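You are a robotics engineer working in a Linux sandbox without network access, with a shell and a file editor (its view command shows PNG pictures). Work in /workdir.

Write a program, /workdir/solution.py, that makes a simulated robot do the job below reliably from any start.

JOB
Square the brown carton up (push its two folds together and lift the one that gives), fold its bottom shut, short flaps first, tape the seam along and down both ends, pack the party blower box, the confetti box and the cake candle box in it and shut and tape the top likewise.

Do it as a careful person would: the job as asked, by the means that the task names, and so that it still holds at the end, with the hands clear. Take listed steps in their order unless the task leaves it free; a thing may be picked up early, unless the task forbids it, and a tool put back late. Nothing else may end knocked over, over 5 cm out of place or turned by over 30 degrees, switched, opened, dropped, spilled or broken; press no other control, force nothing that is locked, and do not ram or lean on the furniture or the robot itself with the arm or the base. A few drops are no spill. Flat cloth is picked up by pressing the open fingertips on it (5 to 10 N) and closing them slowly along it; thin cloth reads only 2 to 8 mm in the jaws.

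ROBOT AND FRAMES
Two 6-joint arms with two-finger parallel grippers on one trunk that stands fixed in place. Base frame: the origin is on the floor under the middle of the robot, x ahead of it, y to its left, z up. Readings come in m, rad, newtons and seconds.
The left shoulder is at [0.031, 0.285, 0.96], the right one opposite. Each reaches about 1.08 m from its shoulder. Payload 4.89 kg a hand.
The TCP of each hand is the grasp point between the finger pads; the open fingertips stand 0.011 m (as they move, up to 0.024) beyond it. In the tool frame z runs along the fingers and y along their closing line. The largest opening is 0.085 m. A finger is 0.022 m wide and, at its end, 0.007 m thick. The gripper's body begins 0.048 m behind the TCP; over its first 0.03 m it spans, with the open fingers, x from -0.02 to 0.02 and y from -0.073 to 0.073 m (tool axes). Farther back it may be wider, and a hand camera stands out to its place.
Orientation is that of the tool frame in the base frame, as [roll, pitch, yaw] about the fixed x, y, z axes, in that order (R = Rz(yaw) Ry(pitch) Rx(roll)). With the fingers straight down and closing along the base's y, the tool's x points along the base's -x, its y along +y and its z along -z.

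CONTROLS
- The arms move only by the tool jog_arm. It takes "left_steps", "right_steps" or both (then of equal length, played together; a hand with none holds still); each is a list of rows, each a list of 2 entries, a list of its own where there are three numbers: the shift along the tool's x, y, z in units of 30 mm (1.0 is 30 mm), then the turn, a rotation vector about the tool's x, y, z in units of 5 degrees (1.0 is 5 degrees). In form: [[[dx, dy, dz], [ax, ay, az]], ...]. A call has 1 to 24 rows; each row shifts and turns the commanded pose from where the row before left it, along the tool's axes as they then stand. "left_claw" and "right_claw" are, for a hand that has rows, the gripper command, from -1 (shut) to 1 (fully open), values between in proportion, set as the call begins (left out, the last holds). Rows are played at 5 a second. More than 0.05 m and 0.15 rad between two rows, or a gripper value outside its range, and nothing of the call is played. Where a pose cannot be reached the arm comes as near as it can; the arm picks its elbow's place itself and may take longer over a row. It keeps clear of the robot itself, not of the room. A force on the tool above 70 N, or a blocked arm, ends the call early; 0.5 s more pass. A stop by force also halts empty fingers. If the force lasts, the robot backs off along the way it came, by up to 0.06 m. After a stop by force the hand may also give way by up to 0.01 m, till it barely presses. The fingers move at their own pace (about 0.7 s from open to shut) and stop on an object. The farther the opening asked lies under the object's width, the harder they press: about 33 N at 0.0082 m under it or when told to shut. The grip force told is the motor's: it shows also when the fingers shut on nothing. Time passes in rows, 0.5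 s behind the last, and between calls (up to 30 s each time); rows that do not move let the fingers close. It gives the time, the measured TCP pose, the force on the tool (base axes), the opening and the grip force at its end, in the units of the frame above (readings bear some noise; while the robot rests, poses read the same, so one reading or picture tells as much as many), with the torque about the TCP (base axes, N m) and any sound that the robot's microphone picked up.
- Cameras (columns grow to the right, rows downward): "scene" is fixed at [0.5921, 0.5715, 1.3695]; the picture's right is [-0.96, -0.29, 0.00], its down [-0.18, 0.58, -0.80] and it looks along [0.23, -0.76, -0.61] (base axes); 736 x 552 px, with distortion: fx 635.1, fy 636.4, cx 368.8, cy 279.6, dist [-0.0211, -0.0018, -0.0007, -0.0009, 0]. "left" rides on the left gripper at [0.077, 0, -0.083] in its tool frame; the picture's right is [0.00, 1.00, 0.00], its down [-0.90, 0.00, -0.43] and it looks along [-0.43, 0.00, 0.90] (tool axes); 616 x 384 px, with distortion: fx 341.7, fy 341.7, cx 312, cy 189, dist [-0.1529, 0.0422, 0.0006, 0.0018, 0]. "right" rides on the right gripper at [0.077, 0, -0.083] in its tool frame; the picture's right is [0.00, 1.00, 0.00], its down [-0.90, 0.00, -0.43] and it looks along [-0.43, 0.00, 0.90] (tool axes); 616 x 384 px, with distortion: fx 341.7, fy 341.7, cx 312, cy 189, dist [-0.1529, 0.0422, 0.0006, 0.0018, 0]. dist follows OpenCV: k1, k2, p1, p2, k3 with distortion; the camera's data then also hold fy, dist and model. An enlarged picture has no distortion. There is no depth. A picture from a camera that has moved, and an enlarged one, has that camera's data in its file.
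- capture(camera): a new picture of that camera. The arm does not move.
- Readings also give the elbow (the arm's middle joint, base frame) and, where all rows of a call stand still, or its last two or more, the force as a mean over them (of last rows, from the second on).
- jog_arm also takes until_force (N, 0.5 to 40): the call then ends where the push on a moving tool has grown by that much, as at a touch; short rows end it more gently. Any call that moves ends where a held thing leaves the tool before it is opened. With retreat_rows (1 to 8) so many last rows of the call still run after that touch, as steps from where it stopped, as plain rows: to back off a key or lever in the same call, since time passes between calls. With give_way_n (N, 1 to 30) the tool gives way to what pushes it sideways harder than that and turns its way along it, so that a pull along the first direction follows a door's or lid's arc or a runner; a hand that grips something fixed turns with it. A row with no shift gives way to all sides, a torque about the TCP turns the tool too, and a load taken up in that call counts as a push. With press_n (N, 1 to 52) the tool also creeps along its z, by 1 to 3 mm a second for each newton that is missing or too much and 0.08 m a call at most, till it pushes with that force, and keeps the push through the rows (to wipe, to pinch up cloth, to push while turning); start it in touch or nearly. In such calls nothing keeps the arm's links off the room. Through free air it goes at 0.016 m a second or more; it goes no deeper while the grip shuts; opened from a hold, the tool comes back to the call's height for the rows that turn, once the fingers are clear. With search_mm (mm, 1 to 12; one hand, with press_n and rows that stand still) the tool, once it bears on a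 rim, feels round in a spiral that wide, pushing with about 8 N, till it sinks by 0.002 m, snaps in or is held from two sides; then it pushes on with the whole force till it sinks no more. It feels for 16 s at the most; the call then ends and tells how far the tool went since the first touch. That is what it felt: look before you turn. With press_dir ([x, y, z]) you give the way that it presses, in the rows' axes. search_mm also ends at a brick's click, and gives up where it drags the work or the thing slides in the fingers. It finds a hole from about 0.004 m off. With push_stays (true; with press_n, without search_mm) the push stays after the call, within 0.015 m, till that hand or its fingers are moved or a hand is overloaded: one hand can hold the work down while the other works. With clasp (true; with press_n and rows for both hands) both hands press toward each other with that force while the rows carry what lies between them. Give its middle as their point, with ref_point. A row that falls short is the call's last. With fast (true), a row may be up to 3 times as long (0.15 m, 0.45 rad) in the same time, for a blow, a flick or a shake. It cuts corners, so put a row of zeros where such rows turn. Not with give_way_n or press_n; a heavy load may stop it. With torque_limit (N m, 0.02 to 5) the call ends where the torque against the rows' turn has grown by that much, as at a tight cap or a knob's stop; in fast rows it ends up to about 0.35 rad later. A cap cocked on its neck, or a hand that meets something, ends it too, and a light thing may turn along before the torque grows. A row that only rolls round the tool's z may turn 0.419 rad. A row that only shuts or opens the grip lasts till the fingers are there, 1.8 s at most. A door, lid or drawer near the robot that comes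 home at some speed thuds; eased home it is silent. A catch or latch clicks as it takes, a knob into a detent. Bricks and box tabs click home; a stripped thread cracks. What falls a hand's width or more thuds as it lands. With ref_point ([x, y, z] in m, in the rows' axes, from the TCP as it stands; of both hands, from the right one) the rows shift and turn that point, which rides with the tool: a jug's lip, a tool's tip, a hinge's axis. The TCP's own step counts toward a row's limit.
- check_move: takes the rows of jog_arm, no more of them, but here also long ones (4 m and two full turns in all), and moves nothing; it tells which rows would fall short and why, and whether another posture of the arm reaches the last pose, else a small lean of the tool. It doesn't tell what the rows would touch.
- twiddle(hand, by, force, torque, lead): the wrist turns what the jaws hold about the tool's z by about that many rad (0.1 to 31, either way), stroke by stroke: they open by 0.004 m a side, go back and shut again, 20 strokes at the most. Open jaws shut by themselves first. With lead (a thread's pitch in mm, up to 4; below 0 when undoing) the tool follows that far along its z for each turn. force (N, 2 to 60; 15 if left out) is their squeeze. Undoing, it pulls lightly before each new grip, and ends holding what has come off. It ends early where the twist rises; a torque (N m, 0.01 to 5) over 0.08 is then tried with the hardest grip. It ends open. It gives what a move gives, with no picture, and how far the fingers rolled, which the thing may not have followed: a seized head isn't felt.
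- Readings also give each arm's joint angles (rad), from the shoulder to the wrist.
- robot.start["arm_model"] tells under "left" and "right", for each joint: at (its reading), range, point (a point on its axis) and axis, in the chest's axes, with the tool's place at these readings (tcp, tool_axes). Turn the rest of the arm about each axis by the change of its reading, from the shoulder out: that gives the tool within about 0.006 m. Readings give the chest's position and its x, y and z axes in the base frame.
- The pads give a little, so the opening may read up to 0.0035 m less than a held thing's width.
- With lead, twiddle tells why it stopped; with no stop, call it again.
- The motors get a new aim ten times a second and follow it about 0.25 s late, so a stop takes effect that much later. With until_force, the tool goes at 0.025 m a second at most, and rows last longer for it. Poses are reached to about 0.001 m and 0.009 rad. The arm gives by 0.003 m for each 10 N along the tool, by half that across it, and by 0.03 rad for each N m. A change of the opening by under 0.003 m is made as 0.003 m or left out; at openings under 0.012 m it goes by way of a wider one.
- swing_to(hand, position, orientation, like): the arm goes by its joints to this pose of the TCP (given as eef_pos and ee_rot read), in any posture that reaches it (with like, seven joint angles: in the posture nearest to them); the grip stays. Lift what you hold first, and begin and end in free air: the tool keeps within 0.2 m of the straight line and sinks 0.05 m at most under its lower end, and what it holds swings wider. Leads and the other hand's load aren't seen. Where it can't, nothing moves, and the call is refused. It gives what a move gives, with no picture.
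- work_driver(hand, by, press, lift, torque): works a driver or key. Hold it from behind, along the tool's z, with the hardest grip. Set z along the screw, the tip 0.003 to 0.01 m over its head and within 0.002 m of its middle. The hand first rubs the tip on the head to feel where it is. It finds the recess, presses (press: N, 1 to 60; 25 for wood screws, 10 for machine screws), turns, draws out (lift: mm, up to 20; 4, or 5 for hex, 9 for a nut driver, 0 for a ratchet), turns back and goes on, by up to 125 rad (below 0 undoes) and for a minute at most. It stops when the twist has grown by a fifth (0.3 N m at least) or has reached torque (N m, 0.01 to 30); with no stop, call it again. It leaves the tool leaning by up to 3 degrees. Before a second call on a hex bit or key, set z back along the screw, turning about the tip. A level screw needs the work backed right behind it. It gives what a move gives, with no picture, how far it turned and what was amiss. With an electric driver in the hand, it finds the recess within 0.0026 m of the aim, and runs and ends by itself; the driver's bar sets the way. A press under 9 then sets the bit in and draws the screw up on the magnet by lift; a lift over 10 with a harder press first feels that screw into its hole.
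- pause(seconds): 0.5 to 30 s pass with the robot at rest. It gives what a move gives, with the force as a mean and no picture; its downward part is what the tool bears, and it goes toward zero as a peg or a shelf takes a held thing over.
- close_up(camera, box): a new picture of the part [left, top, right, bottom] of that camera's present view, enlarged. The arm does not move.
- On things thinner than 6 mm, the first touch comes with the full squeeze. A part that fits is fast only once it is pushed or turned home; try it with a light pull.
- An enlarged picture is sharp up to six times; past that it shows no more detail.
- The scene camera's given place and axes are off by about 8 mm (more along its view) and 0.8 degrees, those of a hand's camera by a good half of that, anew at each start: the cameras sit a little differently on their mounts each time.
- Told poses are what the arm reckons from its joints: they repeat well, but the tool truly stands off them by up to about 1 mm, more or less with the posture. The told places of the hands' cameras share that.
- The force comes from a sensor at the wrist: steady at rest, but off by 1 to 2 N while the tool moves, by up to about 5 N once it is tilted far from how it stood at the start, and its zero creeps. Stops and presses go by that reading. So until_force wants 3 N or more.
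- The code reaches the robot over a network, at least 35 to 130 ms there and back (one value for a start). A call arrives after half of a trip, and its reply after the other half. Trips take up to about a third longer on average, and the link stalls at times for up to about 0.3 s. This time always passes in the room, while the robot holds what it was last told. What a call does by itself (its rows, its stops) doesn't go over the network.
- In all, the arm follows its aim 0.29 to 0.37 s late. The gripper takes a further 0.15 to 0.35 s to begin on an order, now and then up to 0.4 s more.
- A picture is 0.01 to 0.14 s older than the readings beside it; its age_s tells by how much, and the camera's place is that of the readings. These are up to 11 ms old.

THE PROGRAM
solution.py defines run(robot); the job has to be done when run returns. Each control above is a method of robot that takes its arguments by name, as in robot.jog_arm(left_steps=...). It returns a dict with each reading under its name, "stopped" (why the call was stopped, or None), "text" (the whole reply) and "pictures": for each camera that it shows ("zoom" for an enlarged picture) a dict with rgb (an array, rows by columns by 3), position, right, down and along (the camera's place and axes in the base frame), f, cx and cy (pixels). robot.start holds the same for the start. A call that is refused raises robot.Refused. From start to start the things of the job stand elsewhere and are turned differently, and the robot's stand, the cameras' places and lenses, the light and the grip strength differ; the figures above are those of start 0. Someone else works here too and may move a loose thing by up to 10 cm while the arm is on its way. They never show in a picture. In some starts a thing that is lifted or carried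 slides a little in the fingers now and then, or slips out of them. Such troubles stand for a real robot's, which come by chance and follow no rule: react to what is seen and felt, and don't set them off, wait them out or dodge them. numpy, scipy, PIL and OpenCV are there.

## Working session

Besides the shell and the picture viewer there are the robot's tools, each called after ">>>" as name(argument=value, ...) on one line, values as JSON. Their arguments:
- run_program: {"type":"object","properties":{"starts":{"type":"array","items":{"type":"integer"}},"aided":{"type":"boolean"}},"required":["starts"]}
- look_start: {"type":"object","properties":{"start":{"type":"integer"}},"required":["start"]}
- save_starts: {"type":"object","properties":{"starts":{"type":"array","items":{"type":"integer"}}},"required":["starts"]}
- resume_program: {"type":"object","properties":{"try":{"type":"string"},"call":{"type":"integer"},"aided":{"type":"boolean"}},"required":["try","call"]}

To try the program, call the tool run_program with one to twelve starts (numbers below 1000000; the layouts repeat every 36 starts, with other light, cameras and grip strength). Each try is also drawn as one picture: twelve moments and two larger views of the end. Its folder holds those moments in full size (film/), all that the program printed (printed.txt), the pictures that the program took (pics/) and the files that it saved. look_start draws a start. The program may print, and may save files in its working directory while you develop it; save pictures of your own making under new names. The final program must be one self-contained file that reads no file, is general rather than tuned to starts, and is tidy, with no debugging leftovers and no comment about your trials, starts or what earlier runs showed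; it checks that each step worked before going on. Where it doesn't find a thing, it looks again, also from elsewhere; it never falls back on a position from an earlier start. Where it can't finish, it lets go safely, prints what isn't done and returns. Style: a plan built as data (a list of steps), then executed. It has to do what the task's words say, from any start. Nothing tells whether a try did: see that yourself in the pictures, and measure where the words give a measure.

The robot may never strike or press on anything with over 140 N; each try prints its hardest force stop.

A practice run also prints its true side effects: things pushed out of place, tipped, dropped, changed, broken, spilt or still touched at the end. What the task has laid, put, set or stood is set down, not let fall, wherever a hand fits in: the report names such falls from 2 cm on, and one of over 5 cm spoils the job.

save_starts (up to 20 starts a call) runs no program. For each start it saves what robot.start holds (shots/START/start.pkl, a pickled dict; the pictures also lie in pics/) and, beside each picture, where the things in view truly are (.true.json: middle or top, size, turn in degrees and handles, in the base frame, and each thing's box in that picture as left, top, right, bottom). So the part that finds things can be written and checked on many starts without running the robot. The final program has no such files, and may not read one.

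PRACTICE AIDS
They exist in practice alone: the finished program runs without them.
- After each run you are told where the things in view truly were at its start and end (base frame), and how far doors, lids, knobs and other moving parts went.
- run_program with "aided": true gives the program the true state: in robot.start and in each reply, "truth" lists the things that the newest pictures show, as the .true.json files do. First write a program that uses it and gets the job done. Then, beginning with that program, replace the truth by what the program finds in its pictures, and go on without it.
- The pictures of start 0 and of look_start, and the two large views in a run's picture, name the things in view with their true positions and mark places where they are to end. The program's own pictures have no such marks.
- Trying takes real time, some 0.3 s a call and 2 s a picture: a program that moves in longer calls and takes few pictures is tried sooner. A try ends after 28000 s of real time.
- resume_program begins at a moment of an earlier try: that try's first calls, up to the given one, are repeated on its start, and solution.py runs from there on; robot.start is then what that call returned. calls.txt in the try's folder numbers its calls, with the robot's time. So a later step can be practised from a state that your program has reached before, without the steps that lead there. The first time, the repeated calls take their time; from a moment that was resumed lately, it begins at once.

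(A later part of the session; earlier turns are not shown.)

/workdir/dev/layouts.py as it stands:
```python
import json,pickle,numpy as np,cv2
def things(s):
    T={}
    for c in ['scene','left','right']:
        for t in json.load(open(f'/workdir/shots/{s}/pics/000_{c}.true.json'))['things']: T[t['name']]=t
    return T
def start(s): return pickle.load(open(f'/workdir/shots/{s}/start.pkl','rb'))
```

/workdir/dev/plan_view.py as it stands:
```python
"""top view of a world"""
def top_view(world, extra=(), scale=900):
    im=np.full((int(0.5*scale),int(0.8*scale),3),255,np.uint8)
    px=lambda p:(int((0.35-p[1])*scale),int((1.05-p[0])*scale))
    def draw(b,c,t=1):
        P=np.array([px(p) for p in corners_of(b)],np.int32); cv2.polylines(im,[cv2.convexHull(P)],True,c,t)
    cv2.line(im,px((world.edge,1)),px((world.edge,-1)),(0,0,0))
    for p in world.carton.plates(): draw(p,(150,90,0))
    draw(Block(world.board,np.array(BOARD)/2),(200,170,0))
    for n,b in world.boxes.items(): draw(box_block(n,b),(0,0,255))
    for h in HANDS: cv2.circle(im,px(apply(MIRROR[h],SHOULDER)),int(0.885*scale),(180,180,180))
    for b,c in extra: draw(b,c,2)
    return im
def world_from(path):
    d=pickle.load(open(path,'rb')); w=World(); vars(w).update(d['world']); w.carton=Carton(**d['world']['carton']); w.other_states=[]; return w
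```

```bash
cd /workdir; ls; ls dev; wc -l src/*.py; sed -n 1,80p dev/packsim.py
```

```text
dev
pics
runs
shots
solution.py
src
start0
v
aid.py
brief.sh
build.py
clasp.py
data.py
dr.py
dry.py
dry2.py
e1.py
ed.py
edges.json
edges.py
gunlooks.py
gunpath.py
gunsim.py
last.sh
lay2.py
lay3.py
layouts.py
lib0.py
lib1.py
log.sh
mont.py
old_long.py
old_stand.py
packsim.py
plan_view.py
reboxes.py
regun.py
regun2.py
regun3.py
reheld.py
restudy.py
resume.py
resume_look.py
revis.py
show.sh
src_052
src_060
src_064
src_066
src_067
src_069
tumblesim.py
vis.py
x1.py
x_cal.py
x_drop.py
x_ends.py
x_gundrop.py
x_t.py
x_verbose.py
zm.sh
  208 src/a_geo.py
  195 src/b_motion.py
  168 src/c_world.py
  408 src/d_vision.py
  160 src/e_job.py
  744 src/f_steps.py
   61 src/g_main.py
 1944 total
exec(open('/workdir/dev/data.py').read()); exec(open('/workdir/dev/plan_view.py').read())
from types import SimpleNamespace
from layouts import things
EDGE=json.load(open('/workdir/dev/edges.json'))
def world_of(S,rng):
    w=World(); T=things(S); b=T['party blower box']; w.edge=EDGE[str(S)]+rng.normal()*.003
    c=T.get('brown carton',dict(centre=[.85,-.2],yaw=-90)); f=flat_pose(*c['centre'][:2],c['yaw']+90)@shift(y=-SHORT/2)
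    w.carton=Carton(f[0,3],f[1,3],heading_of(f),sealed=True)
    w.gun=true_gun(T.get('red tape gun',dict(centre=[w.edge+.21,f[1,3]-.33],yaw=0)))
    w.board=true_pose(T.get('order board',dict(centre=[*b['centre'][:2],.745],yaw=b['yaw']+2))); w.boxes={n:shift(*rng.normal(size=2)*.002)@true_pose(T[n]) for n in BOXES}
    w.left_end=corners_of(Block(w.board,np.array(BOARD)/2))[:,1].max()-0.005
    job=SimpleNamespace(world=w); g=work_place(job)@shift(*rng.normal(size=2)*.004)@turn(z=-2+rng.normal())
    w.carton=w.carton.at(g,corner=91.,lying=False,flaps=(rng.uniform(-36,-26),0.,rng.uniform(-32,-23),0.))
    return job
def disturb(w,name,rng):
    for _ in range(200):
        a=rng.uniform(0,360); r=rng.uniform(.03,.1); p=shift(r*cos(a),r*sin(a))@w.boxes[name]@turn(z=rng.normal()*8)
        p[2,3]=TABLE+BOXES[name][2]/2+w.floor_under(p); b=box_block(name,p)
        if w.inside_table(footprint(b))>0.01 and min(gap_between(b,o) for o in [box_block(n,q) for n,q in w.boxes.items() if n!=name]+[w.carton.block])>0.015:
            w.boxes[name]=p; return
def one(a):
    S,k=a; rng=np.random.default_rng(S*100+k); job=world_of(S,rng); w=job.world; out=[]; moved=rng.integers(3) if k else -1
    for i,name in enumerate(BOXES):
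        if i==moved: disturb(w,name,rng); out.append('*')
        for _ in range(6):
            if best_grip(w,'right',name,w.boxes[name],PACKING_GRIP)[0] is not None: out.append('R'); break
            hand,g=next(((h,g) for h in HANDS for g in [best_grip(w,h,name,w.boxes[name])[0]] if g is not None),(0,None))
            t=time.time()
            try:
                if g is None:
                    hand,touch,pull=rake_way(w,name); out.append('k%s%.0f(%.0fs)'%(hand[0],1000*np.linalg.norm(pull),time.time()-t)); w.boxes[name]=shift(*pull)@w.boxes[name]; continue
                w.boxes[name]=relay_place(w,hand,name,inverse(g)@w.boxes[name]); out.append('%s%.0f'%(hand[0],1000*w.inside_table(footprint(box_block(name,w.boxes[name])))))
            except Trouble as e: out.append('NO '+str(e)[:15]); cv2.imwrite('/tmp/fail_%d_%d.png'%a,top_view(w)[...,::-1]); return a,out
        else: out.append('STUCK'); cv2.imwrite('/tmp/fail_%d_%d.png'%a,top_view(w,[(box_block(name,w.boxes[name]),(255,0,0))])[...,::-1]); return a,out
        del w.boxes[name]
    return a,out
if __name__=='__main__':
    from multiprocessing import Pool
    K=int(sys.argv[1]); rows={}
    with Pool(2) as P:
        for (S,k),o in P.imap(one,list(product(range(36),range(K)))): rows.setdefault(S,[]).append(' '.join(o))
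    for S,r in rows.items(): print(S,r[0],'||',' | '.join(x for x in r[1:] if 'NO' in x or 'k' in x or 'STUCK' in x))
```

```bash
cd /workdir; cat src/a_geo.py src/b_motion.py
```

```text
"""Square up a flat carton, close and tape its bottom, pack three boxes, close and tape its top.

Poses are 4 x 4 matrices in the base frame, lengths are in metres and angles in degrees.
"""
import re
from collections import Counter, namedtuple
from copy import copy
from dataclasses import dataclass, replace
from functools import partial
from itertools import compress, product

import cv2
import numpy as np
from scipy.optimize import least_squares
from scipy.spatial.transform import Rotation

HANDS = ("left", "right")
UP = np.array([0.0, 0.0, 1.0])
TABLE = 0.74


class Trouble(Exception):
    """A move or a step did not come out as it should."""


# ---------------------------------------------------------------- geometry

def sin(angle):
    return np.sin(np.radians(angle))


def cos(angle):
    return np.cos(np.radians(angle))


def unit(vector):
    vector = np.asarray(vector, float)
    return vector / np.linalg.norm(vector, axis=-1, keepdims=True)


def wrap(angle, period=360.0):
    return (angle + period / 2) % period - period / 2


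def pose_of(point=(0, 0, 0), axes=np.eye(3)):
    pose = np.eye(4)
    pose[:3, :3], pose[:3, 3] = axes, point
    return pose


def shift(x=0.0, y=0.0, z=0.0):
    return pose_of((x, y, z))


def turn(x=0.0, y=0.0, z=0.0):
    """The turn by a rotation vector."""
    return pose_of(axes=cv2.Rodrigues(np.radians([x, y, z]).astype(float))[0])


def flat_pose(x, y, heading, z=TABLE):
    return shift(x, y, z) @ turn(z=heading)


def heading_of(pose):
    return np.degrees(np.arctan2(pose[1, 0], pose[0, 0]))


def place_of(pose):
    return pose[0, 3], pose[1, 3], heading_of(pose)


def inverse(pose):
    return pose_of(-pose[:3, :3].T @ pose[:3, 3], pose[:3, :3].T)


def apply(pose, points):
    return np.asarray(points, float) @ pose[:3, :3].T + pose[:3, 3]


def aim(point, along, side, tip=0.0):
    """The tool pose with its fingers along one way, its camera to one side and, so far ahead, this point."""
    z = unit(along)
    x = unit(np.asarray(side, float) - z * np.dot(side, z))
    return pose_of(np.asarray(point, float) - tip * z, np.column_stack([x, np.cross(z, x), z]))


def turn_between(a, b):
    return Rotation.from_matrix(a[:3, :3].T @ b[:3, :3]).as_rotvec(degrees=True)


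def apart(a, b):
    """Distance and angle between two poses."""
    return np.linalg.norm(a[:3, 3] - b[:3, 3]), np.linalg.norm(turn_between(a, b))


def blend(a, b, share):
    return shift(*(b[:3, 3] - a[:3, 3]) * share) @ a @ turn(*turn_between(a, b) * share)


Block = namedtuple("Block", "pose half")
RING = np.array([(a, b, 0) for a, b in product(np.linspace(-1, 1, 13), repeat=2) if max(abs(a), abs(b)) == 1])


def distance_to(block, points):
    """Signed distance of points from a block."""
    over = np.abs(apply(inverse(block.pose), points)) - block.half
    return np.linalg.norm(np.maximum(over, 0), axis=-1) + np.minimum(over.max(axis=-1), 0)


def footprint(block):
    """Points round a block's outline, just over the table."""
    return apply(block.pose, RING * block.half) * [1, 1, 0] + UP * (TABLE + 0.005)


def gap_between(a, b):
    return min(distance_to(a, footprint(b)).min(), distance_to(b, footprint(a)).min())


# ---------------------------------------------------------------- kinematics

SHOULDER = np.array([0.06, -0.42, 0.96])
UPPER_ARM, FOREARM, WRIST_SIDE, WRIST_OUT, HAND = 0.425, 0.392, 0.134, 0.1, 0.242
JOINT_LOW = np.array([-2.9, -1.6, 0.22, -1.1, 0.25, -3.02])
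JOINT_HIGH = np.array([2.9, 1.9, 2.8, 4.7, 2.89, 3.02])
MIRROR = {"left": np.diag([1.0, -1.0, 1.0, 1.0]), "right": np.eye(4)}


def other_than(hand):
    return HANDS[1 - HANDS.index(hand)]


def fingertip(opening):
    """How far the fingertips stand beyond the TCP."""
    return 0.024 - 0.013 * (opening / 0.085) ** 2


def joints_for(hand, pose):
    """The six joint angles (rad) of a tool pose, or None where it is out of reach."""
    tool = MIRROR[hand] @ pose @ MIRROR[hand]
    x_tool, z_tool = tool[:3, 0], tool[:3, 2]
    wrist = tool[:3, 3] - HAND * z_tool - SHOULDER
    radius = np.hypot(wrist[0], wrist[1])
    if radius < 0.25:
        return None
    pan = np.arctan2(wrist[1], wrist[0]) - np.arcsin(WRIST_SIDE / radius)
    out, side = np.array([np.cos(pan), np.sin(pan), 0]), np.array([-np.sin(pan), np.cos(pan), 0])
    pitch = np.arctan2(-z_tool @ out, -z_tool[2])
    link = np.cos(pitch) * out - np.sin(pitch) * UP
    far, high = (wrist - WRIST_OUT * link) @ out, (wrist - WRIST_OUT * link)[2]
    bend = (far ** 2 + high ** 2 - UPPER_ARM ** 2 - FOREARM ** 2) / (2 * UPPER_ARM * FOREARM)
    if abs(bend) > 1:
        return None
    elbow = np.arccos(bend)
    lift = np.arctan2(far, high) - np.arctan2(FOREARM * np.sin(elbow), UPPER_ARM + FOREARM * bend)
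    roll = np.arctan2(np.cross(-link, x_tool) @ z_tool, -link @ x_tool)
    angles = np.array([pan, lift, elbow, lift + elbow - pitch, np.arccos(np.clip(z_tool @ side, -1, 1)), roll])
    return angles if np.all((angles > JOINT_LOW) & (angles < JOINT_HIGH)) else None


def arm_at(hand, angles):
    """The tool pose at these joint angles and the points along the arm from the shoulder to the wrist."""
    pan, lift, elbow, nod, swing, roll = angles
    out, side = np.array([np.cos(pan), np.sin(pan), 0]), np.array([-np.sin(pan), np.cos(pan), 0])
    pitch = lift + elbow - nod
    upper = SHOULDER + UPPER_ARM * (np.sin(lift) * out + np.cos(lift) * UP)
    fore = upper + FOREARM * (np.sin(lift + elbow) * out + np.cos(lift + elbow) * UP)
    link = np.cos(pitch) * out - np.sin(pitch) * UP
    wrist = fore + WRIST_SIDE * side + WRIST_OUT * link
    z_tool = -(np.sin(pitch) * out + np.cos(pitch) * UP) * np.sin(swing) + side * np.cos(swing)
    x_tool = -link * np.cos(roll) - np.cross(z_tool, link) * np.sin(roll)
    tool = aim(wrist + HAND * z_tool, z_tool, x_tool)
    points = [SHOULDER + WRIST_SIDE * side, upper + WRIST_SIDE * side, upper, fore, fore + WRIST_SIDE * side, wrist]
    return MIRROR[hand] @ tool @ MIRROR[hand], apply(MIRROR[hand], points)


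def reaches(hand, poses):
    """Whether the arm can follow these poses without a leap of its joints."""
    angles = [joints_for(hand, pose) for pose in poses]
    return all(q is not None for q in angles) and all(np.abs(a - b).max() < 2 for a, b in zip(angles, angles[1:]))


def balls(start, end, radius, count):
    return np.column_stack([np.linspace(start, end, count), np.full(count, radius)])


def moved_balls(pose, some):
    return np.column_stack([apply(pose, some[:, :3]), some[:, 3]])


def gripper_balls(opening, fingers=True):
    """Balls (x, y, z, radius) that fill the gripper and its camera, in the tool frame."""
    tip, knuckle = fingertip(opening), 0.042 + 0.013 * min(1, opening / 0.05)
    parts = [balls((0, 0, -0.26), (0, 0, -0.11), 0.04, 6), balls((-0.04, 0, -0.11), (0.085, 0, -0.098), 0.018, 6)]
    for way in (1, -1):
        parts.append(balls((0, way * 0.02, -0.08), (0, way * knuckle, -0.062), 0.019, 3))
        parts.append(balls((0, way * (opening / 2 + 0.012), tip - 0.045), (0, way * (opening / 2 + 0.004), tip - 0.009), 0.009, 3 * fingers))
    return np.vstack(parts)


def arm_balls(hand, angles, carried):
    """Balls that fill the arm and what it carries, in the base frame."""
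    tool, points = arm_at(hand, angles)
    links = zip(points, points[1:], (0.055, 0.058, 0.04, 0.042, 0.042), (7, 3, 9, 4, 3))
    return np.vstack([balls(*link) for link in links] + [moved_balls(tool, carried)])


def gap_of_balls(a, b):
    return (np.linalg.norm(a[:, None, :3] - b[None, :, :3], axis=2) - a[:, None, 3] - b[None, :, 3]).min()


# ---------------------------------------------------------------- motion

REST = {"left": aim((0.48, 0.30, 1.12), -UP, (-1, 0, 0)), "right": aim((0.48, -0.50, 1.12), -UP, (-1, 0, 0))}


def rows_along(poses):
    return [[((inverse(a) @ b)[:3, 3] / 0.03).tolist(), (turn_between(a, b) / 5).tolist()] for a, b in zip(poses, poses[1:])]


class Arms:
    """Both arms: paths of poses, moves through free air, pushes and grips."""

    def __init__(self, robot, obstacles):
        self.robot, self.obstacles, self.reading = robot, obstacles, robot.start
        self.aimed = {hand: self.pose(hand) for hand in HANDS}
        self.holding = {}
        self.load = {hand: np.zeros((0, 4)) for hand in HANDS}

    def pose(self, hand):
        return pose_of(self.reading[hand + "_eef_pos"], Rotation.from_euler("xyz", self.reading[hand + "_ee_rot"]).as_matrix())

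    def force(self, hand):
        return np.array(self.reading[hand + "_wrist_force"], float)

    def opening(self, hand):
        return self.reading[hand + "_grip_width"]

    def joints(self, hand):
        return np.array(self.reading[hand + "_joint angles"], float)[[0, 1, 3, 4, 5, 6]]

    def carried(self, hand):
        return np.vstack([gripper_balls(self.opening(hand)), self.load[hand]])

    def forget_aims(self):
        self.aimed = {hand: self.pose(hand) for hand in HANDS}

    def follow(self, step=0.03, swing=7.0, rest=0, grips=None, until=None, **paths):
        """Takes the hands through their poses, side by side. Returns whether a touch ended it."""
        paths = {hand: path if isinstance(path, list) else [path] for hand, path in paths.items()}
        dense = {hand: [self.aimed[hand]] for hand in paths}
        for goals in zip(*paths.values()):
            spans = np.array([apart(dense[hand][-1], goal) for hand, goal in zip(paths, goals)]) / (step, swing)
            count = max(1, int(np.ceil(spans.max() - 1e-6)))
            for hand, goal in zip(paths, goals):
                start = dense[hand][-1]
                dense[hand] += [blend(start, goal, (k + 1) / count) for k in range(count)]
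        ahead = {hand: poses[1:] + [poses[-1]] * rest for hand, poses in dense.items()}
        options = {hand + "_claw": float(np.clip(width / 0.0425 - 1, -1, 1)) for hand, width in (grips or {}).items()}
        if until:
            options["until_force"] = until
        while any(ahead.values()):
            played = self.play({hand: poses[:24] for hand, poses in ahead.items()}, options)
            if played is None:
                return True
            ahead = {hand: poses[played:] for hand, poses in ahead.items()}
        return False

    def play(self, paths, options):
        """One call of the robot. Returns how many rows are done with, or None after a touch."""
        rows = {hand + "_steps": rows_along([self.aimed[hand]] + poses) for hand, poses in paths.items()}
        try:
            self.reading = self.robot.jog_arm(**rows, **options)
        except self.robot.Refused as refusal:
            raise Trouble(f"a move was refused: {refusal}") from refusal
        stop = self.reading["stopped"]
        left = re.search(r"row (\d+) \((\w+) hand\): the held thing left", stop or "")
        for hand, (what, least) in list(self.holding.items()):
            if self.opening(hand) < least or (left and left[2] == hand):
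                self.note_empty(hand)
                raise Trouble(f"{what} has slipped out of the fingers")
        if not stop and "short" not in self.reading["text"]:
            self.aimed.update({hand: poses[-1] for hand, poses in paths.items()})
            return len(next(iter(paths.values())))
        self.forget_aims()
        if stop and "as much as was asked" in stop:
            return None
        if left:
            return max(1, int(left[1]) - 2)
        raise Trouble(f"a move ended early: {stop or 'out of reach'}")

    def approach(self, newtons=12, **paths):
        """Goes the last stretch toward a thing, ready to stop."""
        if self.follow(step=0.02, until=newtons, **paths):
            raise Trouble("a hand has met something on its way in")

    def nudge(self, step=0.03, **shifts):
        self.follow(step=step, **{hand: shift(*way) @ self.aimed[hand] for hand, way in shifts.items()})

    def grip(self, **widths):
        self.follow(rest=4, grips=widths, **{hand: self.aimed[hand] for hand in widths})

    def take(self, hand, width, least, most, what):
        """Closes the fingers to that width and checks that the thing is between them."""
        self.grip(**{hand: width})
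        found = self.opening(hand)
        if not least < found < most:
            self.grip(**{hand: found + 0.025})
            raise Trouble(f"{what} was not between the fingers, which read {found:.3f} m")
        self.holding[hand] = (what, least)

    def note_empty(self, hand):
        self.holding.pop(hand, None)
        self.load[hand] = np.zeros((0, 4))

    def release(self, hand, width):
        self.note_empty(hand)
        self.grip(**{hand: width})

    def push(self, newtons, within, give=0.0004, zero=None, **ways):
        """Advances hands along their ways till each bears with that force, or keeps on bearing with most of it; give is in m per newton."""
        zero = zero or {hand: self.force(hand) for hand in ways}
        gone, nearly = dict.fromkeys(ways, 0.0), 0
        while max(gone.values()) < within:
            lack = {hand: newtons + (self.force(hand) - zero[hand]) @ way for hand, way in ways.items()}
            nearly += max(lack.values()) < 0.45 * newtons
            if max(lack.values()) < 0.15 * newtons or nearly > 4:
                return
            strides = {hand: float(np.clip(lack[hand] * give, 0, 0.007)) for hand in ways}
            self.follow(step=0.004, rest=1, **{hand: shift(*way * strides[hand]) @ self.aimed[hand] for hand, way in ways.items()})
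            gone = {hand: gone[hand] + strides[hand] for hand in ways}
        raise Trouble("a push met nothing")

    def gaps(self, hand, postures):
        """The least gaps between the arm in these postures and the room, and between it and the other arm."""
        other = other_than(hand)
        beside, carried = arm_balls(other, self.joints(other), self.carried(other)), self.carried(hand)
        own = np.vstack([arm_balls(hand, angles, carried) for angles in postures])
        room = min((distance_to(block, own[:, :3]) - own[:, 3]).min() for block in self.obstacles())
        return room, gap_of_balls(own, beside) - 0.01

    def fits(self, hand, pose, gap=0.02):
        angles = joints_for(hand, pose)
        return angles is not None and min(self.gaps(hand, [angles])) > gap

    def allowed(self, hand, postures):
        """Whether the robot itself finds the arm clear of the other one along this way."""
        picks = np.unique(np.linspace(0, len(postures) - 1, 24).round().astype(int))
        rows = rows_along([self.aimed[hand]] + [arm_at(hand, postures[pick])[0] for pick in picks])
        try:
            return "short" not in self.robot.check_move(**{hand + "_steps": rows})["text"]
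        except self.robot.Refused:
            return False

    def way_to(self, hand, goal):
        """Joint angles along a clear way: the straight one, or else a higher one or one by the arm's own side."""
        start, end = self.joints(hand), joints_for(hand, goal)
        if end is None:
            raise Trouble(f"the {hand} hand cannot reach where it has to go")
        wanted = min(0.035, min(self.gaps(hand, [start, end])) - 0.004)
        middle = REST[hand][:3, 3] + (0.05, 0, 0.1)

        def raised(pose, lift, share, nearer=0.0):
            return joints_for(hand, shift(*(-nearer, 0, lift) + share * (middle - pose[:3, 3])) @ pose)

        tight, detours = [], ((0, 0), (0.06, 0), (0.12, 0.15), (0.15, 0.4), (0, 0.4), (0.1, 0.8), (0.12, 0, 0.04))
        for a, b in sorted(product(range(len(detours)), repeat=2), key=sum):
            stops = [start, raised(self.pose(hand), *detours[a]) if a else start, raised(goal, *detours[b]), end]
            if any(stop is None for stop in stops):
                continue
            way = np.vstack([np.linspace(p, q, 2 + int(np.abs(q - p).max() / 0.1))[1:] for p, q in zip(stops, stops[1:])])
            room, between = self.gaps(hand, way)
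            if min(room, between) < wanted:
                tight.append((min(room, between), between, way))
            elif between > 0.1 or self.allowed(hand, way):
                return way
        for gap, between, way in sorted(tight, key=lambda found: -found[0])[:6]:
            if gap > min(wanted, 0.0) and (between > 0.1 or self.allowed(hand, way)):
                return way
        raise Trouble(f"the {hand} hand has no clear way")

    def travel(self, hand, goal, grip=None):
        """Goes through free air by the joints."""
        poses, kept = [arm_at(hand, angles)[0] for angles in self.way_to(hand, goal)], [self.aimed[hand]]
        for pose, after in zip(poses, poses[1:]):
            far, angle = apart(kept[-1], after)
            if far > 0.04 or angle > 8:
                kept.append(pose)
        self.follow(step=0.045, swing=8.3, grips=None if grip is None else {hand: grip}, **{hand: kept[1:] + [goal]})

    def back_off(self, hand):
        """Draws the hand back along its fingers and then up, till it is clear of the things."""
        way = [self.pose(hand)]
        for stride in [-0.02 * way[0][:3, 2]] * 2 + [0.03 * UP] * 8:
            here, further = joints_for(hand, way[-1]), shift(*stride) @ way[-1]
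            if here is None or self.gaps(hand, [here])[0] > 0.02 or joints_for(hand, further) is None:
                break
            way.append(further)
        self.follow(step=0.02, **{hand: way})

    def retire(self, *hands):
        for hand in hands:
            if apart(self.aimed[hand], REST[hand])[0] > 0.01:
                self.travel(hand, REST[hand])
```

```bash
cd /workdir; cat src/c_world.py src/e_job.py src/g_main.py
```

```text
# ---------------------------------------------------------------- the things

LONG, SHORT, WALL, FLAP, CARD = 0.223, 0.153, 0.101, 0.076, 0.0035
FRONT, LEFT, BACK, RIGHT = range(4)
BOXES = {"party blower box": (0.12, 0.05, 0.035), "confetti box": (0.08, 0.052, 0.032),
         "cake candle box": (0.09, 0.045, 0.024)}
BOX_RESTS = FLAT, ON_SIDE, ON_END = turn(), turn(x=90), turn(y=-90)
LEAST_TILT = 15
BOARD = (0.17, 0.28, 0.011)
TABLE_LENGTH, TABLE_CORNER = 1.18, 0.07

# The tape gun's frame lies in its roller, with x from the handle to the roller and y toward the roll.
GUN_HEIGHT, ROLLER, ROLL = 0.029, 0.012, 0.0535
GUN_MIDDLE, GUN_HOLD = np.array([-0.13, 0.05, 0]), shift(-0.195, 0.033)
GUN_GRIP = GUN_HOLD @ turn(y=-45) @ turn(x=180)
GUN_BALLS = np.vstack([balls((-0.28, 0.033, 0), (-0.16, 0.033, 0), 0.018, 5), balls((-0.06, 0.02, 0), (-0.005, 0.005, 0), 0.03, 3),
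                       [(-0.1035, 0.059, 0, 0.058)]])


@dataclass(frozen=True)
class Carton:
    """The carton as a tube of four walls, with the flaps of the end that is being worked on.

    Its frame lies on the table under its middle, with y along the long walls. Standing, the end that
    is worked on is on top; lying, it points along -x and the back wall is the roof.
    """
    x: float
    y: float
    heading: float
    corner: float = 2.0
    flaps: tuple = (0.0, 0.0, 0.0, 0.0)
    lying: bool = True
    sealed: bool = False

    @property
    def frame(self):
        return flat_pose(self.x, self.y, self.heading)

    @property
    def half_depth(self):
        return SHORT / 2 * sin(self.corner)

    @property
    def skew(self):
        """How far the front wall's middle lies to the left of the carton's."""
        return SHORT / 2 * cos(self.corner)

    @property
    def middle(self):
        return self.half_depth + CARD / 2 if self.lying else WALL / 2 + (CARD if self.sealed else FLAP)

    @property
    def rim(self):
        return self.middle + WALL / 2

    @property
    def body(self):
        """The frame in the middle of the tube, with z out of the end that is worked on."""
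        return self.frame @ shift(z=self.middle) @ turn(y=-90 * self.lying)

    @property
    def block(self):
        ahead = WALL / 2 + FLAP * max(0.0, cos(min(np.abs(self.flaps))))
        behind = WALL / 2 + (CARD if self.sealed else FLAP)
        flare = FLAP * max(0.0, sin(-min(self.flaps)))
        half = np.array([self.half_depth + CARD + flare, LONG / 2 + abs(self.skew), (ahead + behind) / 2])
        return Block(self.body @ shift(z=(ahead - behind) / 2), half)

    def plates(self):
        """The walls and the flaps as thin blocks: x along the rim, y out of the carton, z away from the hinge."""
        plates, depth, skew = [], self.half_depth, self.skew
        walls = (((-depth, skew), 90, LONG), ((0, LONG / 2), self.corner - 90, SHORT),
                 ((depth, -skew), -90, LONG), ((0, -LONG / 2), self.corner + 90, SHORT))
        for ((x, y), heading, width), fold in zip(walls, self.flaps):
            wall, hinge = self.body @ shift(x, y) @ turn(z=heading), WALL / 2 - (CARD if width == SHORT else 0)
            plates.append(Block(wall, np.array([width / 2, CARD / 2, hinge])))
            flap = np.array([width / 2 - (0.004 if width == SHORT else 0.002), CARD / 2, FLAP / 2])
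            plates.append(Block(wall @ shift(z=hinge) @ turn(x=fold) @ shift(z=FLAP / 2), flap))
            plates.append(Block(wall @ shift(z=-hinge) @ turn(x=180 - 90 * self.sealed) @ shift(z=FLAP / 2), flap))
        return plates

    def at(self, frame, **changes):
        return replace(self, x=frame[0, 3], y=frame[1, 3], heading=heading_of(frame), **changes)


def gun_blocks(gun):
    return [Block(gun @ shift(-0.075, 0.05), np.array([0.088, 0.0625, GUN_HEIGHT])),
            Block(gun @ shift(-0.225, 0.033), np.array([0.07, 0.014, 0.018]))]


def box_block(name, pose):
    return Block(pose, np.array(BOXES[name]) / 2)


def rest_of(pose):
    return max(BOX_RESTS, key=lambda rest: (pose @ inverse(rest))[2, 2])


def as_it_lies(name, pose):
    """A box's frame with z out of the face that is on top, and its length, width and height in that frame."""
    rest = rest_of(pose)
    return pose @ inverse(rest), *np.abs(rest[:3, :3] @ BOXES[name])


class World:
    """Where the things were last seen."""

    def __init__(self):
        self.edge = self.left_end = self.board = self.gun = self.gun_home = self.carton = None
        self.other_states = []
        self.boxes = {}
        self.packed = []
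        self.handled = set()
        self.failed_grips = []
        self.held = set()

    @property
    def stack(self):
        """How high the packed boxes stand over the table."""
        return CARD + 0.001 + sum(BOXES[name][2] for name in self.packed)

    @property
    def furniture(self):
        """The table, the robot's stand, and the booth and the shelf beyond the table's right end."""
        blocks = [Block(shift((self.edge or 0.5) + 0.4, 0, TABLE - 0.05), np.array([0.4, 1.0, 0.05])),
                  Block(shift(0.02, 0, 0.4), np.array([0.19, 0.56, 0.41]))]
        if self.edge is not None:
            corner = shift(self.edge, self.left_end - TABLE_LENGTH)
            blocks += [Block(corner @ shift(-0.5, -0.31, 0.48), np.array([0.4, 0.3, 0.48])), Block(corner @ shift(0.5, -0.3, 1), np.array([0.2, 0.3, 1]))]
        return blocks

    def in_carton(self, pose):
        return self.carton.sealed and bool(np.all(np.abs(apply(inverse(self.carton.frame), pose[:3, 3])[:2]) < (SHORT / 2, LONG / 2)))

    def inside_table(self, points):
        """How far these points keep from the table's near edge, its left end and the round corner between them."""
        beyond = np.maximum([self.edge + TABLE_CORNER - points[:, 0], points[:, 1] + TABLE_CORNER - self.left_end], 0)
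        return TABLE_CORNER - np.hypot(*beyond).max()

    def floor_under(self, pose):
        """How high over the table a box rests at that place."""
        if self.in_carton(pose):
            return self.stack if abs(apply(inverse(self.carton.frame), pose[:3, 3])[1]) < 0.035 else CARD
        return BOARD[2] * np.all(np.abs(apply(inverse(self.board), pose[:3, 3])[:2]) < np.array(BOARD[:2]) / 2)

    def boxes_besides(self, name):
        return [box_block(other, pose) for other, pose in self.boxes.items() if other != name]

    def around(self, name):
        """What a hand may meet on its way to that thing: the carton, the stack in it and the other boxes."""
        stack = Block(self.carton.frame @ shift(z=self.stack / 2), np.array([0.06, 0.026, self.stack / 2]))
        return self.carton.plates() + [stack] * bool(self.packed) + self.boxes_besides(name)

    def left_things(self):
        blocks = [box_block(name, pose) for name, pose in self.boxes.items() if name not in self.held]
        return blocks + ([] if self.board is None else [Block(self.board, np.array(BOARD) / 2)])

    def right_things(self):
        return [] if self.gun is None or "gun" in self.held else gun_blocks(self.gun)

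    def obstacles(self):
        """The strip behind the work where other things stand, the furniture and the things of the job."""
        blocks = [Block(shift(max(self.edge or 0.5, 0.57) + 0.62, 0, TABLE + 0.1), np.array([0.2, 0.6, 0.1]))] + self.furniture
        if self.carton is not None and "carton" not in self.held:
            blocks += [state.block for state in (self.carton, *self.other_states)]
        return blocks + self.left_things() + self.right_things()


# ---------------------------------------------------------------- looking

CAMERA = pose_of((0.077, 0, -0.083), np.column_stack([(0, 1, 0), unit((-0.903, 0, -0.43)), unit((-0.43, 0, 0.903))]))
# Two rounds of views over the table: hand, target, and azimuth and elevation of the camera from there.
SURVEYS = ([("left", (0.80, 0.17), 180, 72), ("left", (0.80, 0.05), 115, 58), ("left", (0.80, 0.10), -125, 62),
            ("right", (0.78, -0.48), 180, 72), ("right", (0.80, -0.10), -150, 66), ("right", (0.78, -0.28), -105, 56),
            ("right", (0.78, -0.33), 125, 62)],
           [("left", (0.70, 0.20), 140, 78), ("left", (0.74, -0.05), 75, 66), ("left", (0.72, -0.20), 150, 84),
            ("right", (0.72, -0.22), -130, 84), ("right", (0.72, -0.58), -140, 70), ("right", (0.86, -0.52), 150, 60)])
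FLAT_CARTON = Carton(0.8, -0.2, 0.0)
LEAST_SHARE, LEAST_MATCH = 0.56, 0.2


def view_pose(target, azimuth, elevation, distance):
    """The tool pose whose camera sees the target from there, clear of the fingers."""
    out = np.array([cos(azimuth), sin(azimuth), 0])
    along = -out * cos(elevation - 5) - UP * sin(elevation - 5)
    right = np.cross(out, UP)
    eye = np.asarray(target) + distance * (out * cos(elevation) + UP * sin(elevation))
    return pose_of(eye, np.column_stack([right, np.cross(along, right), along])) @ inverse(CAMERA)


class Job:
    """What the steps share: the arms, the cameras and what is known of the things."""

    def __init__(self, robot):
        self.robot, self.world = robot, World()
        self.arms = Arms(robot, self.world.obstacles)
        self.mounts = dict.fromkeys(HANDS, TOLD_MOUNT)
        self.swatches = {hand: [] for hand in HANDS}
        self.put_down = self.gauge = None
        self.survey_turn = 0

    def view(self, hand):
        picture = self.robot.capture(camera=hand)["pictures"][hand]
        return View(picture, self.swatches[hand]).remounted(self.mounts[hand].error)

    def look(self, hand, target, azimuth, elevation, distance):
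        """A list with the view of the target from there, or from as near there as the arm gets; empty if it gets nowhere near."""
        offsets = sorted(product((0, 15, -15, 30, -30, 50, -50), (0, 10, -10, 20, -25), (0, 0.06, 0.14)), key=lambda o: abs(o[0]) + 1.5 * abs(o[1]) + 300 * o[2])
        for round_, up, away in offsets:
            pose = view_pose(target, azimuth + round_, min(88, elevation + up), distance + away)
            if self.arms.fits(hand, pose, 0.03):
                self.arms.travel(hand, pose, grip=0.085)
                return [self.view(hand)]
        return []

    def survey(self):
        """Finds all the things of the job, from a second round of views if one is missing, and from other sides after a failure."""
        views = {hand: [] for hand in HANDS}
        for places in SURVEYS:
            for hand, (x, y), azimuth, elevation in places:
                self.arms.retire(other_than(hand))
                views[hand] += self.look(hand, (x, y, TABLE), azimuth + self.survey_turn, elevation, 0.48)
            missing = self.find_things(views["left"], views["right"])
            if missing is None:
                for name in self.world.handled:
                    self.study_box(name)
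                return
        self.survey_turn = wrap(self.survey_turn + 25, 90)
        raise Trouble(f"the {missing} is not to be seen")

    def find_things(self, left, right):
        """Notes where these views show the things. Returns the name of the first that they do not show."""
        world = self.world
        states = [world.carton or FLAT_CARTON] + world.other_states
        starts = [(x, y, states[0].heading + turned) for x, y in blobs(right, "carton", TABLE + states[0].middle) for turned in (-30, 0, 30)]
        if not self.note_carton(right, states, starts):
            return "carton"
        right = [view.remounted(self.mounts["right"].error) for view in right]
        views = [view.screened(world.carton.plates()) for view in left + right]
        if world.edge is None:
            world.edge, world.left_end = find_table(views)
        gun = find_gun(right)
        boxes = {name: search(views, name, [shift(z=BOARD[2] + BOXES[name][2] / 2)]) for name in BOXES if name not in world.packed}
        for name, fit in {"gun": gun, **boxes}.items():
            if fit.match < LEAST_MATCH:
                return name
        near = [fit.thing for fit in boxes.values()] + ([] if world.board is None else [world.board])
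        board = find_resting(views, "board", [shift(z=BOARD[2] / 2)], all_ways(pose[:2, 3] for pose in near))
        if board.match < LEAST_MATCH:
            return "board"
        world.gun, world.board = gun.thing, board.thing
        for name, fit in boxes.items():
            flat = shift(z=world.floor_under(fit.thing) + BOXES[name][2] / 2)
            world.boxes[name] = find_resting(views, name, [flat], [place_of(fit.thing)]).thing
        return None

    def note_carton(self, views, states, starts=()):
        """Takes the carton to be in the state that these views of the right hand bear out best, if they bear out any."""
        carton, mount, share = max((find_carton(views, state, self.mounts["right"], starts) for state in states), key=lambda found: found[2])
        if share > LEAST_SHARE:
            self.world.carton, self.world.other_states, self.mounts["right"] = carton, [], mount
        return share > LEAST_SHARE

    def see_carton(self, guess, *other_states, keep_left=False):
        """Finds the carton, which should be as guessed but may be in one of the other states. Returns the views."""
        self.world.carton, self.world.other_states = guess, list(other_states)
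        if not keep_left:
            self.arms.retire("left")
        sides = ((-175, 60), (-110, 55)) if guess.lying else ((guess.heading - 125, 52), (guess.heading + 170, 62))
        for round_, up, away in ((0, 0, 0), (-20, 8, 0.07)):
            views = [view for azimuth, elevation in sides
                     for view in self.look("right", guess.block.pose[:3, 3], azimuth + round_, elevation + up, (0.48 if guess.lying else 0.44) + away)]
            if views and self.note_carton(views, [guess, *other_states]):
                return views
        raise Trouble("the carton is not as it should be")

    def see_gun(self):
        """Takes a closer look at the tape gun: from above and, unless that shows it flat where it should be, from two sides as well."""
        world, last, views = self.world, self.world.gun, []
        for azimuth, elevation in ((180, 76), (-115, 55), (125, 60)):
            views += self.look("right", apply(world.gun, (-0.185, 0.04, 0)), azimuth, elevation, 0.38)
            near = find_resting(views, "gun", GUN_RESTS, [place_of(world.gun @ shift(*GUN_MIDDLE))])
            fit = max(near, find_gun(views), key=lambda fit: fit.score)
            if fit.match > LEAST_MATCH:
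                world.gun = fit.thing
                if last[2, 2] > 0.7 and np.all(np.less(apart(last, world.gun), (0.04, 15))):
                    return
        if fit.match < LEAST_MATCH:
            raise Trouble("the tape gun is not where it should be")

    def see_box(self, hand, name):
        """Takes a closer look at a box from where the hand hovers over it."""
        last = self.world.boxes[name]
        place = place_of(as_it_lies(name, last)[0])
        fit = find_resting([self.view(hand)], name, [inverse(flat_pose(*place)) @ last], [place])
        if fit.match < LEAST_MATCH or apart(last, fit.thing)[0] > 0.022:
            raise Trouble(f"the {name} is not where it should be")
        self.world.boxes[name] = fit.thing

    def study_box(self, name):
        """Looks from several sides at a box that may have tumbled."""
        world, views = self.world, []
        near = world.boxes[name][:3, 3]
        for hand, azimuth in (("right", -165), ("right", -95), ("left", 95), ("left", 165)):
            self.arms.retire(other_than(hand))
            views += self.look(hand, near, azimuth, 72 if world.in_carton(world.boxes[name]) else 58, 0.36)
        fit = find_tumbled(views, name, near, world.carton.plates(), world.floor_under)
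        if fit.match < LEAST_MATCH:
            raise Trouble(f"it is not to be seen how the {name} lies")
        world.boxes[name] = fit.thing

    def gauge_gun(self):
        """Notes how the gun that has just been gripped shows in the hand."""
        view, gun = self.view("right"), self.arms.pose("right") @ inverse(GUN_GRIP)
        self.gauge = gun_gauge(view, gun, gun_marks(view, gun))
        if abs(self.gauge[-1] - HANDLE_FRONT) > 0.009:
            raise Trouble("the tape gun's handle is not gripped at the right place")

    def grip_on_gun(self, most_swivel):
        """The hand's pose in the held gun's frame, with any slide since it was gripped."""
        gripped = inverse(GUN_GRIP)
        in_hand, miss = slid_gun(self.view("right"), self.arms.pose("right"), gripped, self.gauge)
        far, angle = apart(gripped, in_hand)
        if miss > 0.0015 or angle > most_swivel:
            raise Trouble("the tape gun has swivelled in the fingers")
        return inverse(in_hand) if far > 0.005 else GUN_GRIP


# ---------------------------------------------------------------- the plan

# After a setback the robot lets go, looks at everything afresh and goes on from so many steps back.
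Step = namedtuple("Step", "name act back", defaults=[0])
MOST_SETBACKS = 8


def shutting(end):
    return [Step(f"fold the {end}'s short flaps", fold_short_flaps),
            Step(f"fold the {end}'s long flaps", fold_long_flaps),
            Step(f"tape the {end}", tape_seam),
            Step(f"put the tape gun back after the {end}", put_gun_back),
            Step(f"check the {end}'s tape", check_tape, back=2)]


PLAN = [
    Step("lay the flat carton ready", lay_ready),
    Step("square the carton up", square_up, back=1),
    Step("stand it up, bottom on top", stand_up),
    Step("make it stay square", true_up, back=1),
    *shutting("bottom"),
    Step("tip the carton on its side", tip_over),
    Step("stand it on its bottom", stand_up),
    Step("spread the long flaps", spread_long_flaps),
    *(Step("pack the " + name, partial(pack, name=name)) for name in BOXES),
    *shutting("top"),
    Step("take the hands away", lambda job: job.arms.retire(*HANDS)),
]


def make_safe(job):
    """Returns whether the hands could be emptied and taken away."""
    for _ in range(3):
        try:
            let_go(job)
            return True
        except Exception as trouble:
            print(f"While letting go: {trouble}.")
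    return False


def run(robot):
    job, number, setbacks, unsure = Job(robot), 0, Counter(), True
    while number < len(PLAN):
        step = PLAN[number]
        try:
            if unsure:
                job.survey()
            job.note(step.name)
            step.act(job)
            number, unsure = number + 1, False
        except Exception as trouble:
            print(f"Setback while trying to {step.name}: {trouble}.")
            setbacks[step.name] += 1
            if not make_safe(job) or setbacks[step.name] > MOST_SETBACKS:
                print("Not done: " + "; ".join(rest.name for rest in PLAN[number:]) + ".")
                return
            number, unsure = number - step.back, True
    print("The carton is packed and taped.")
```

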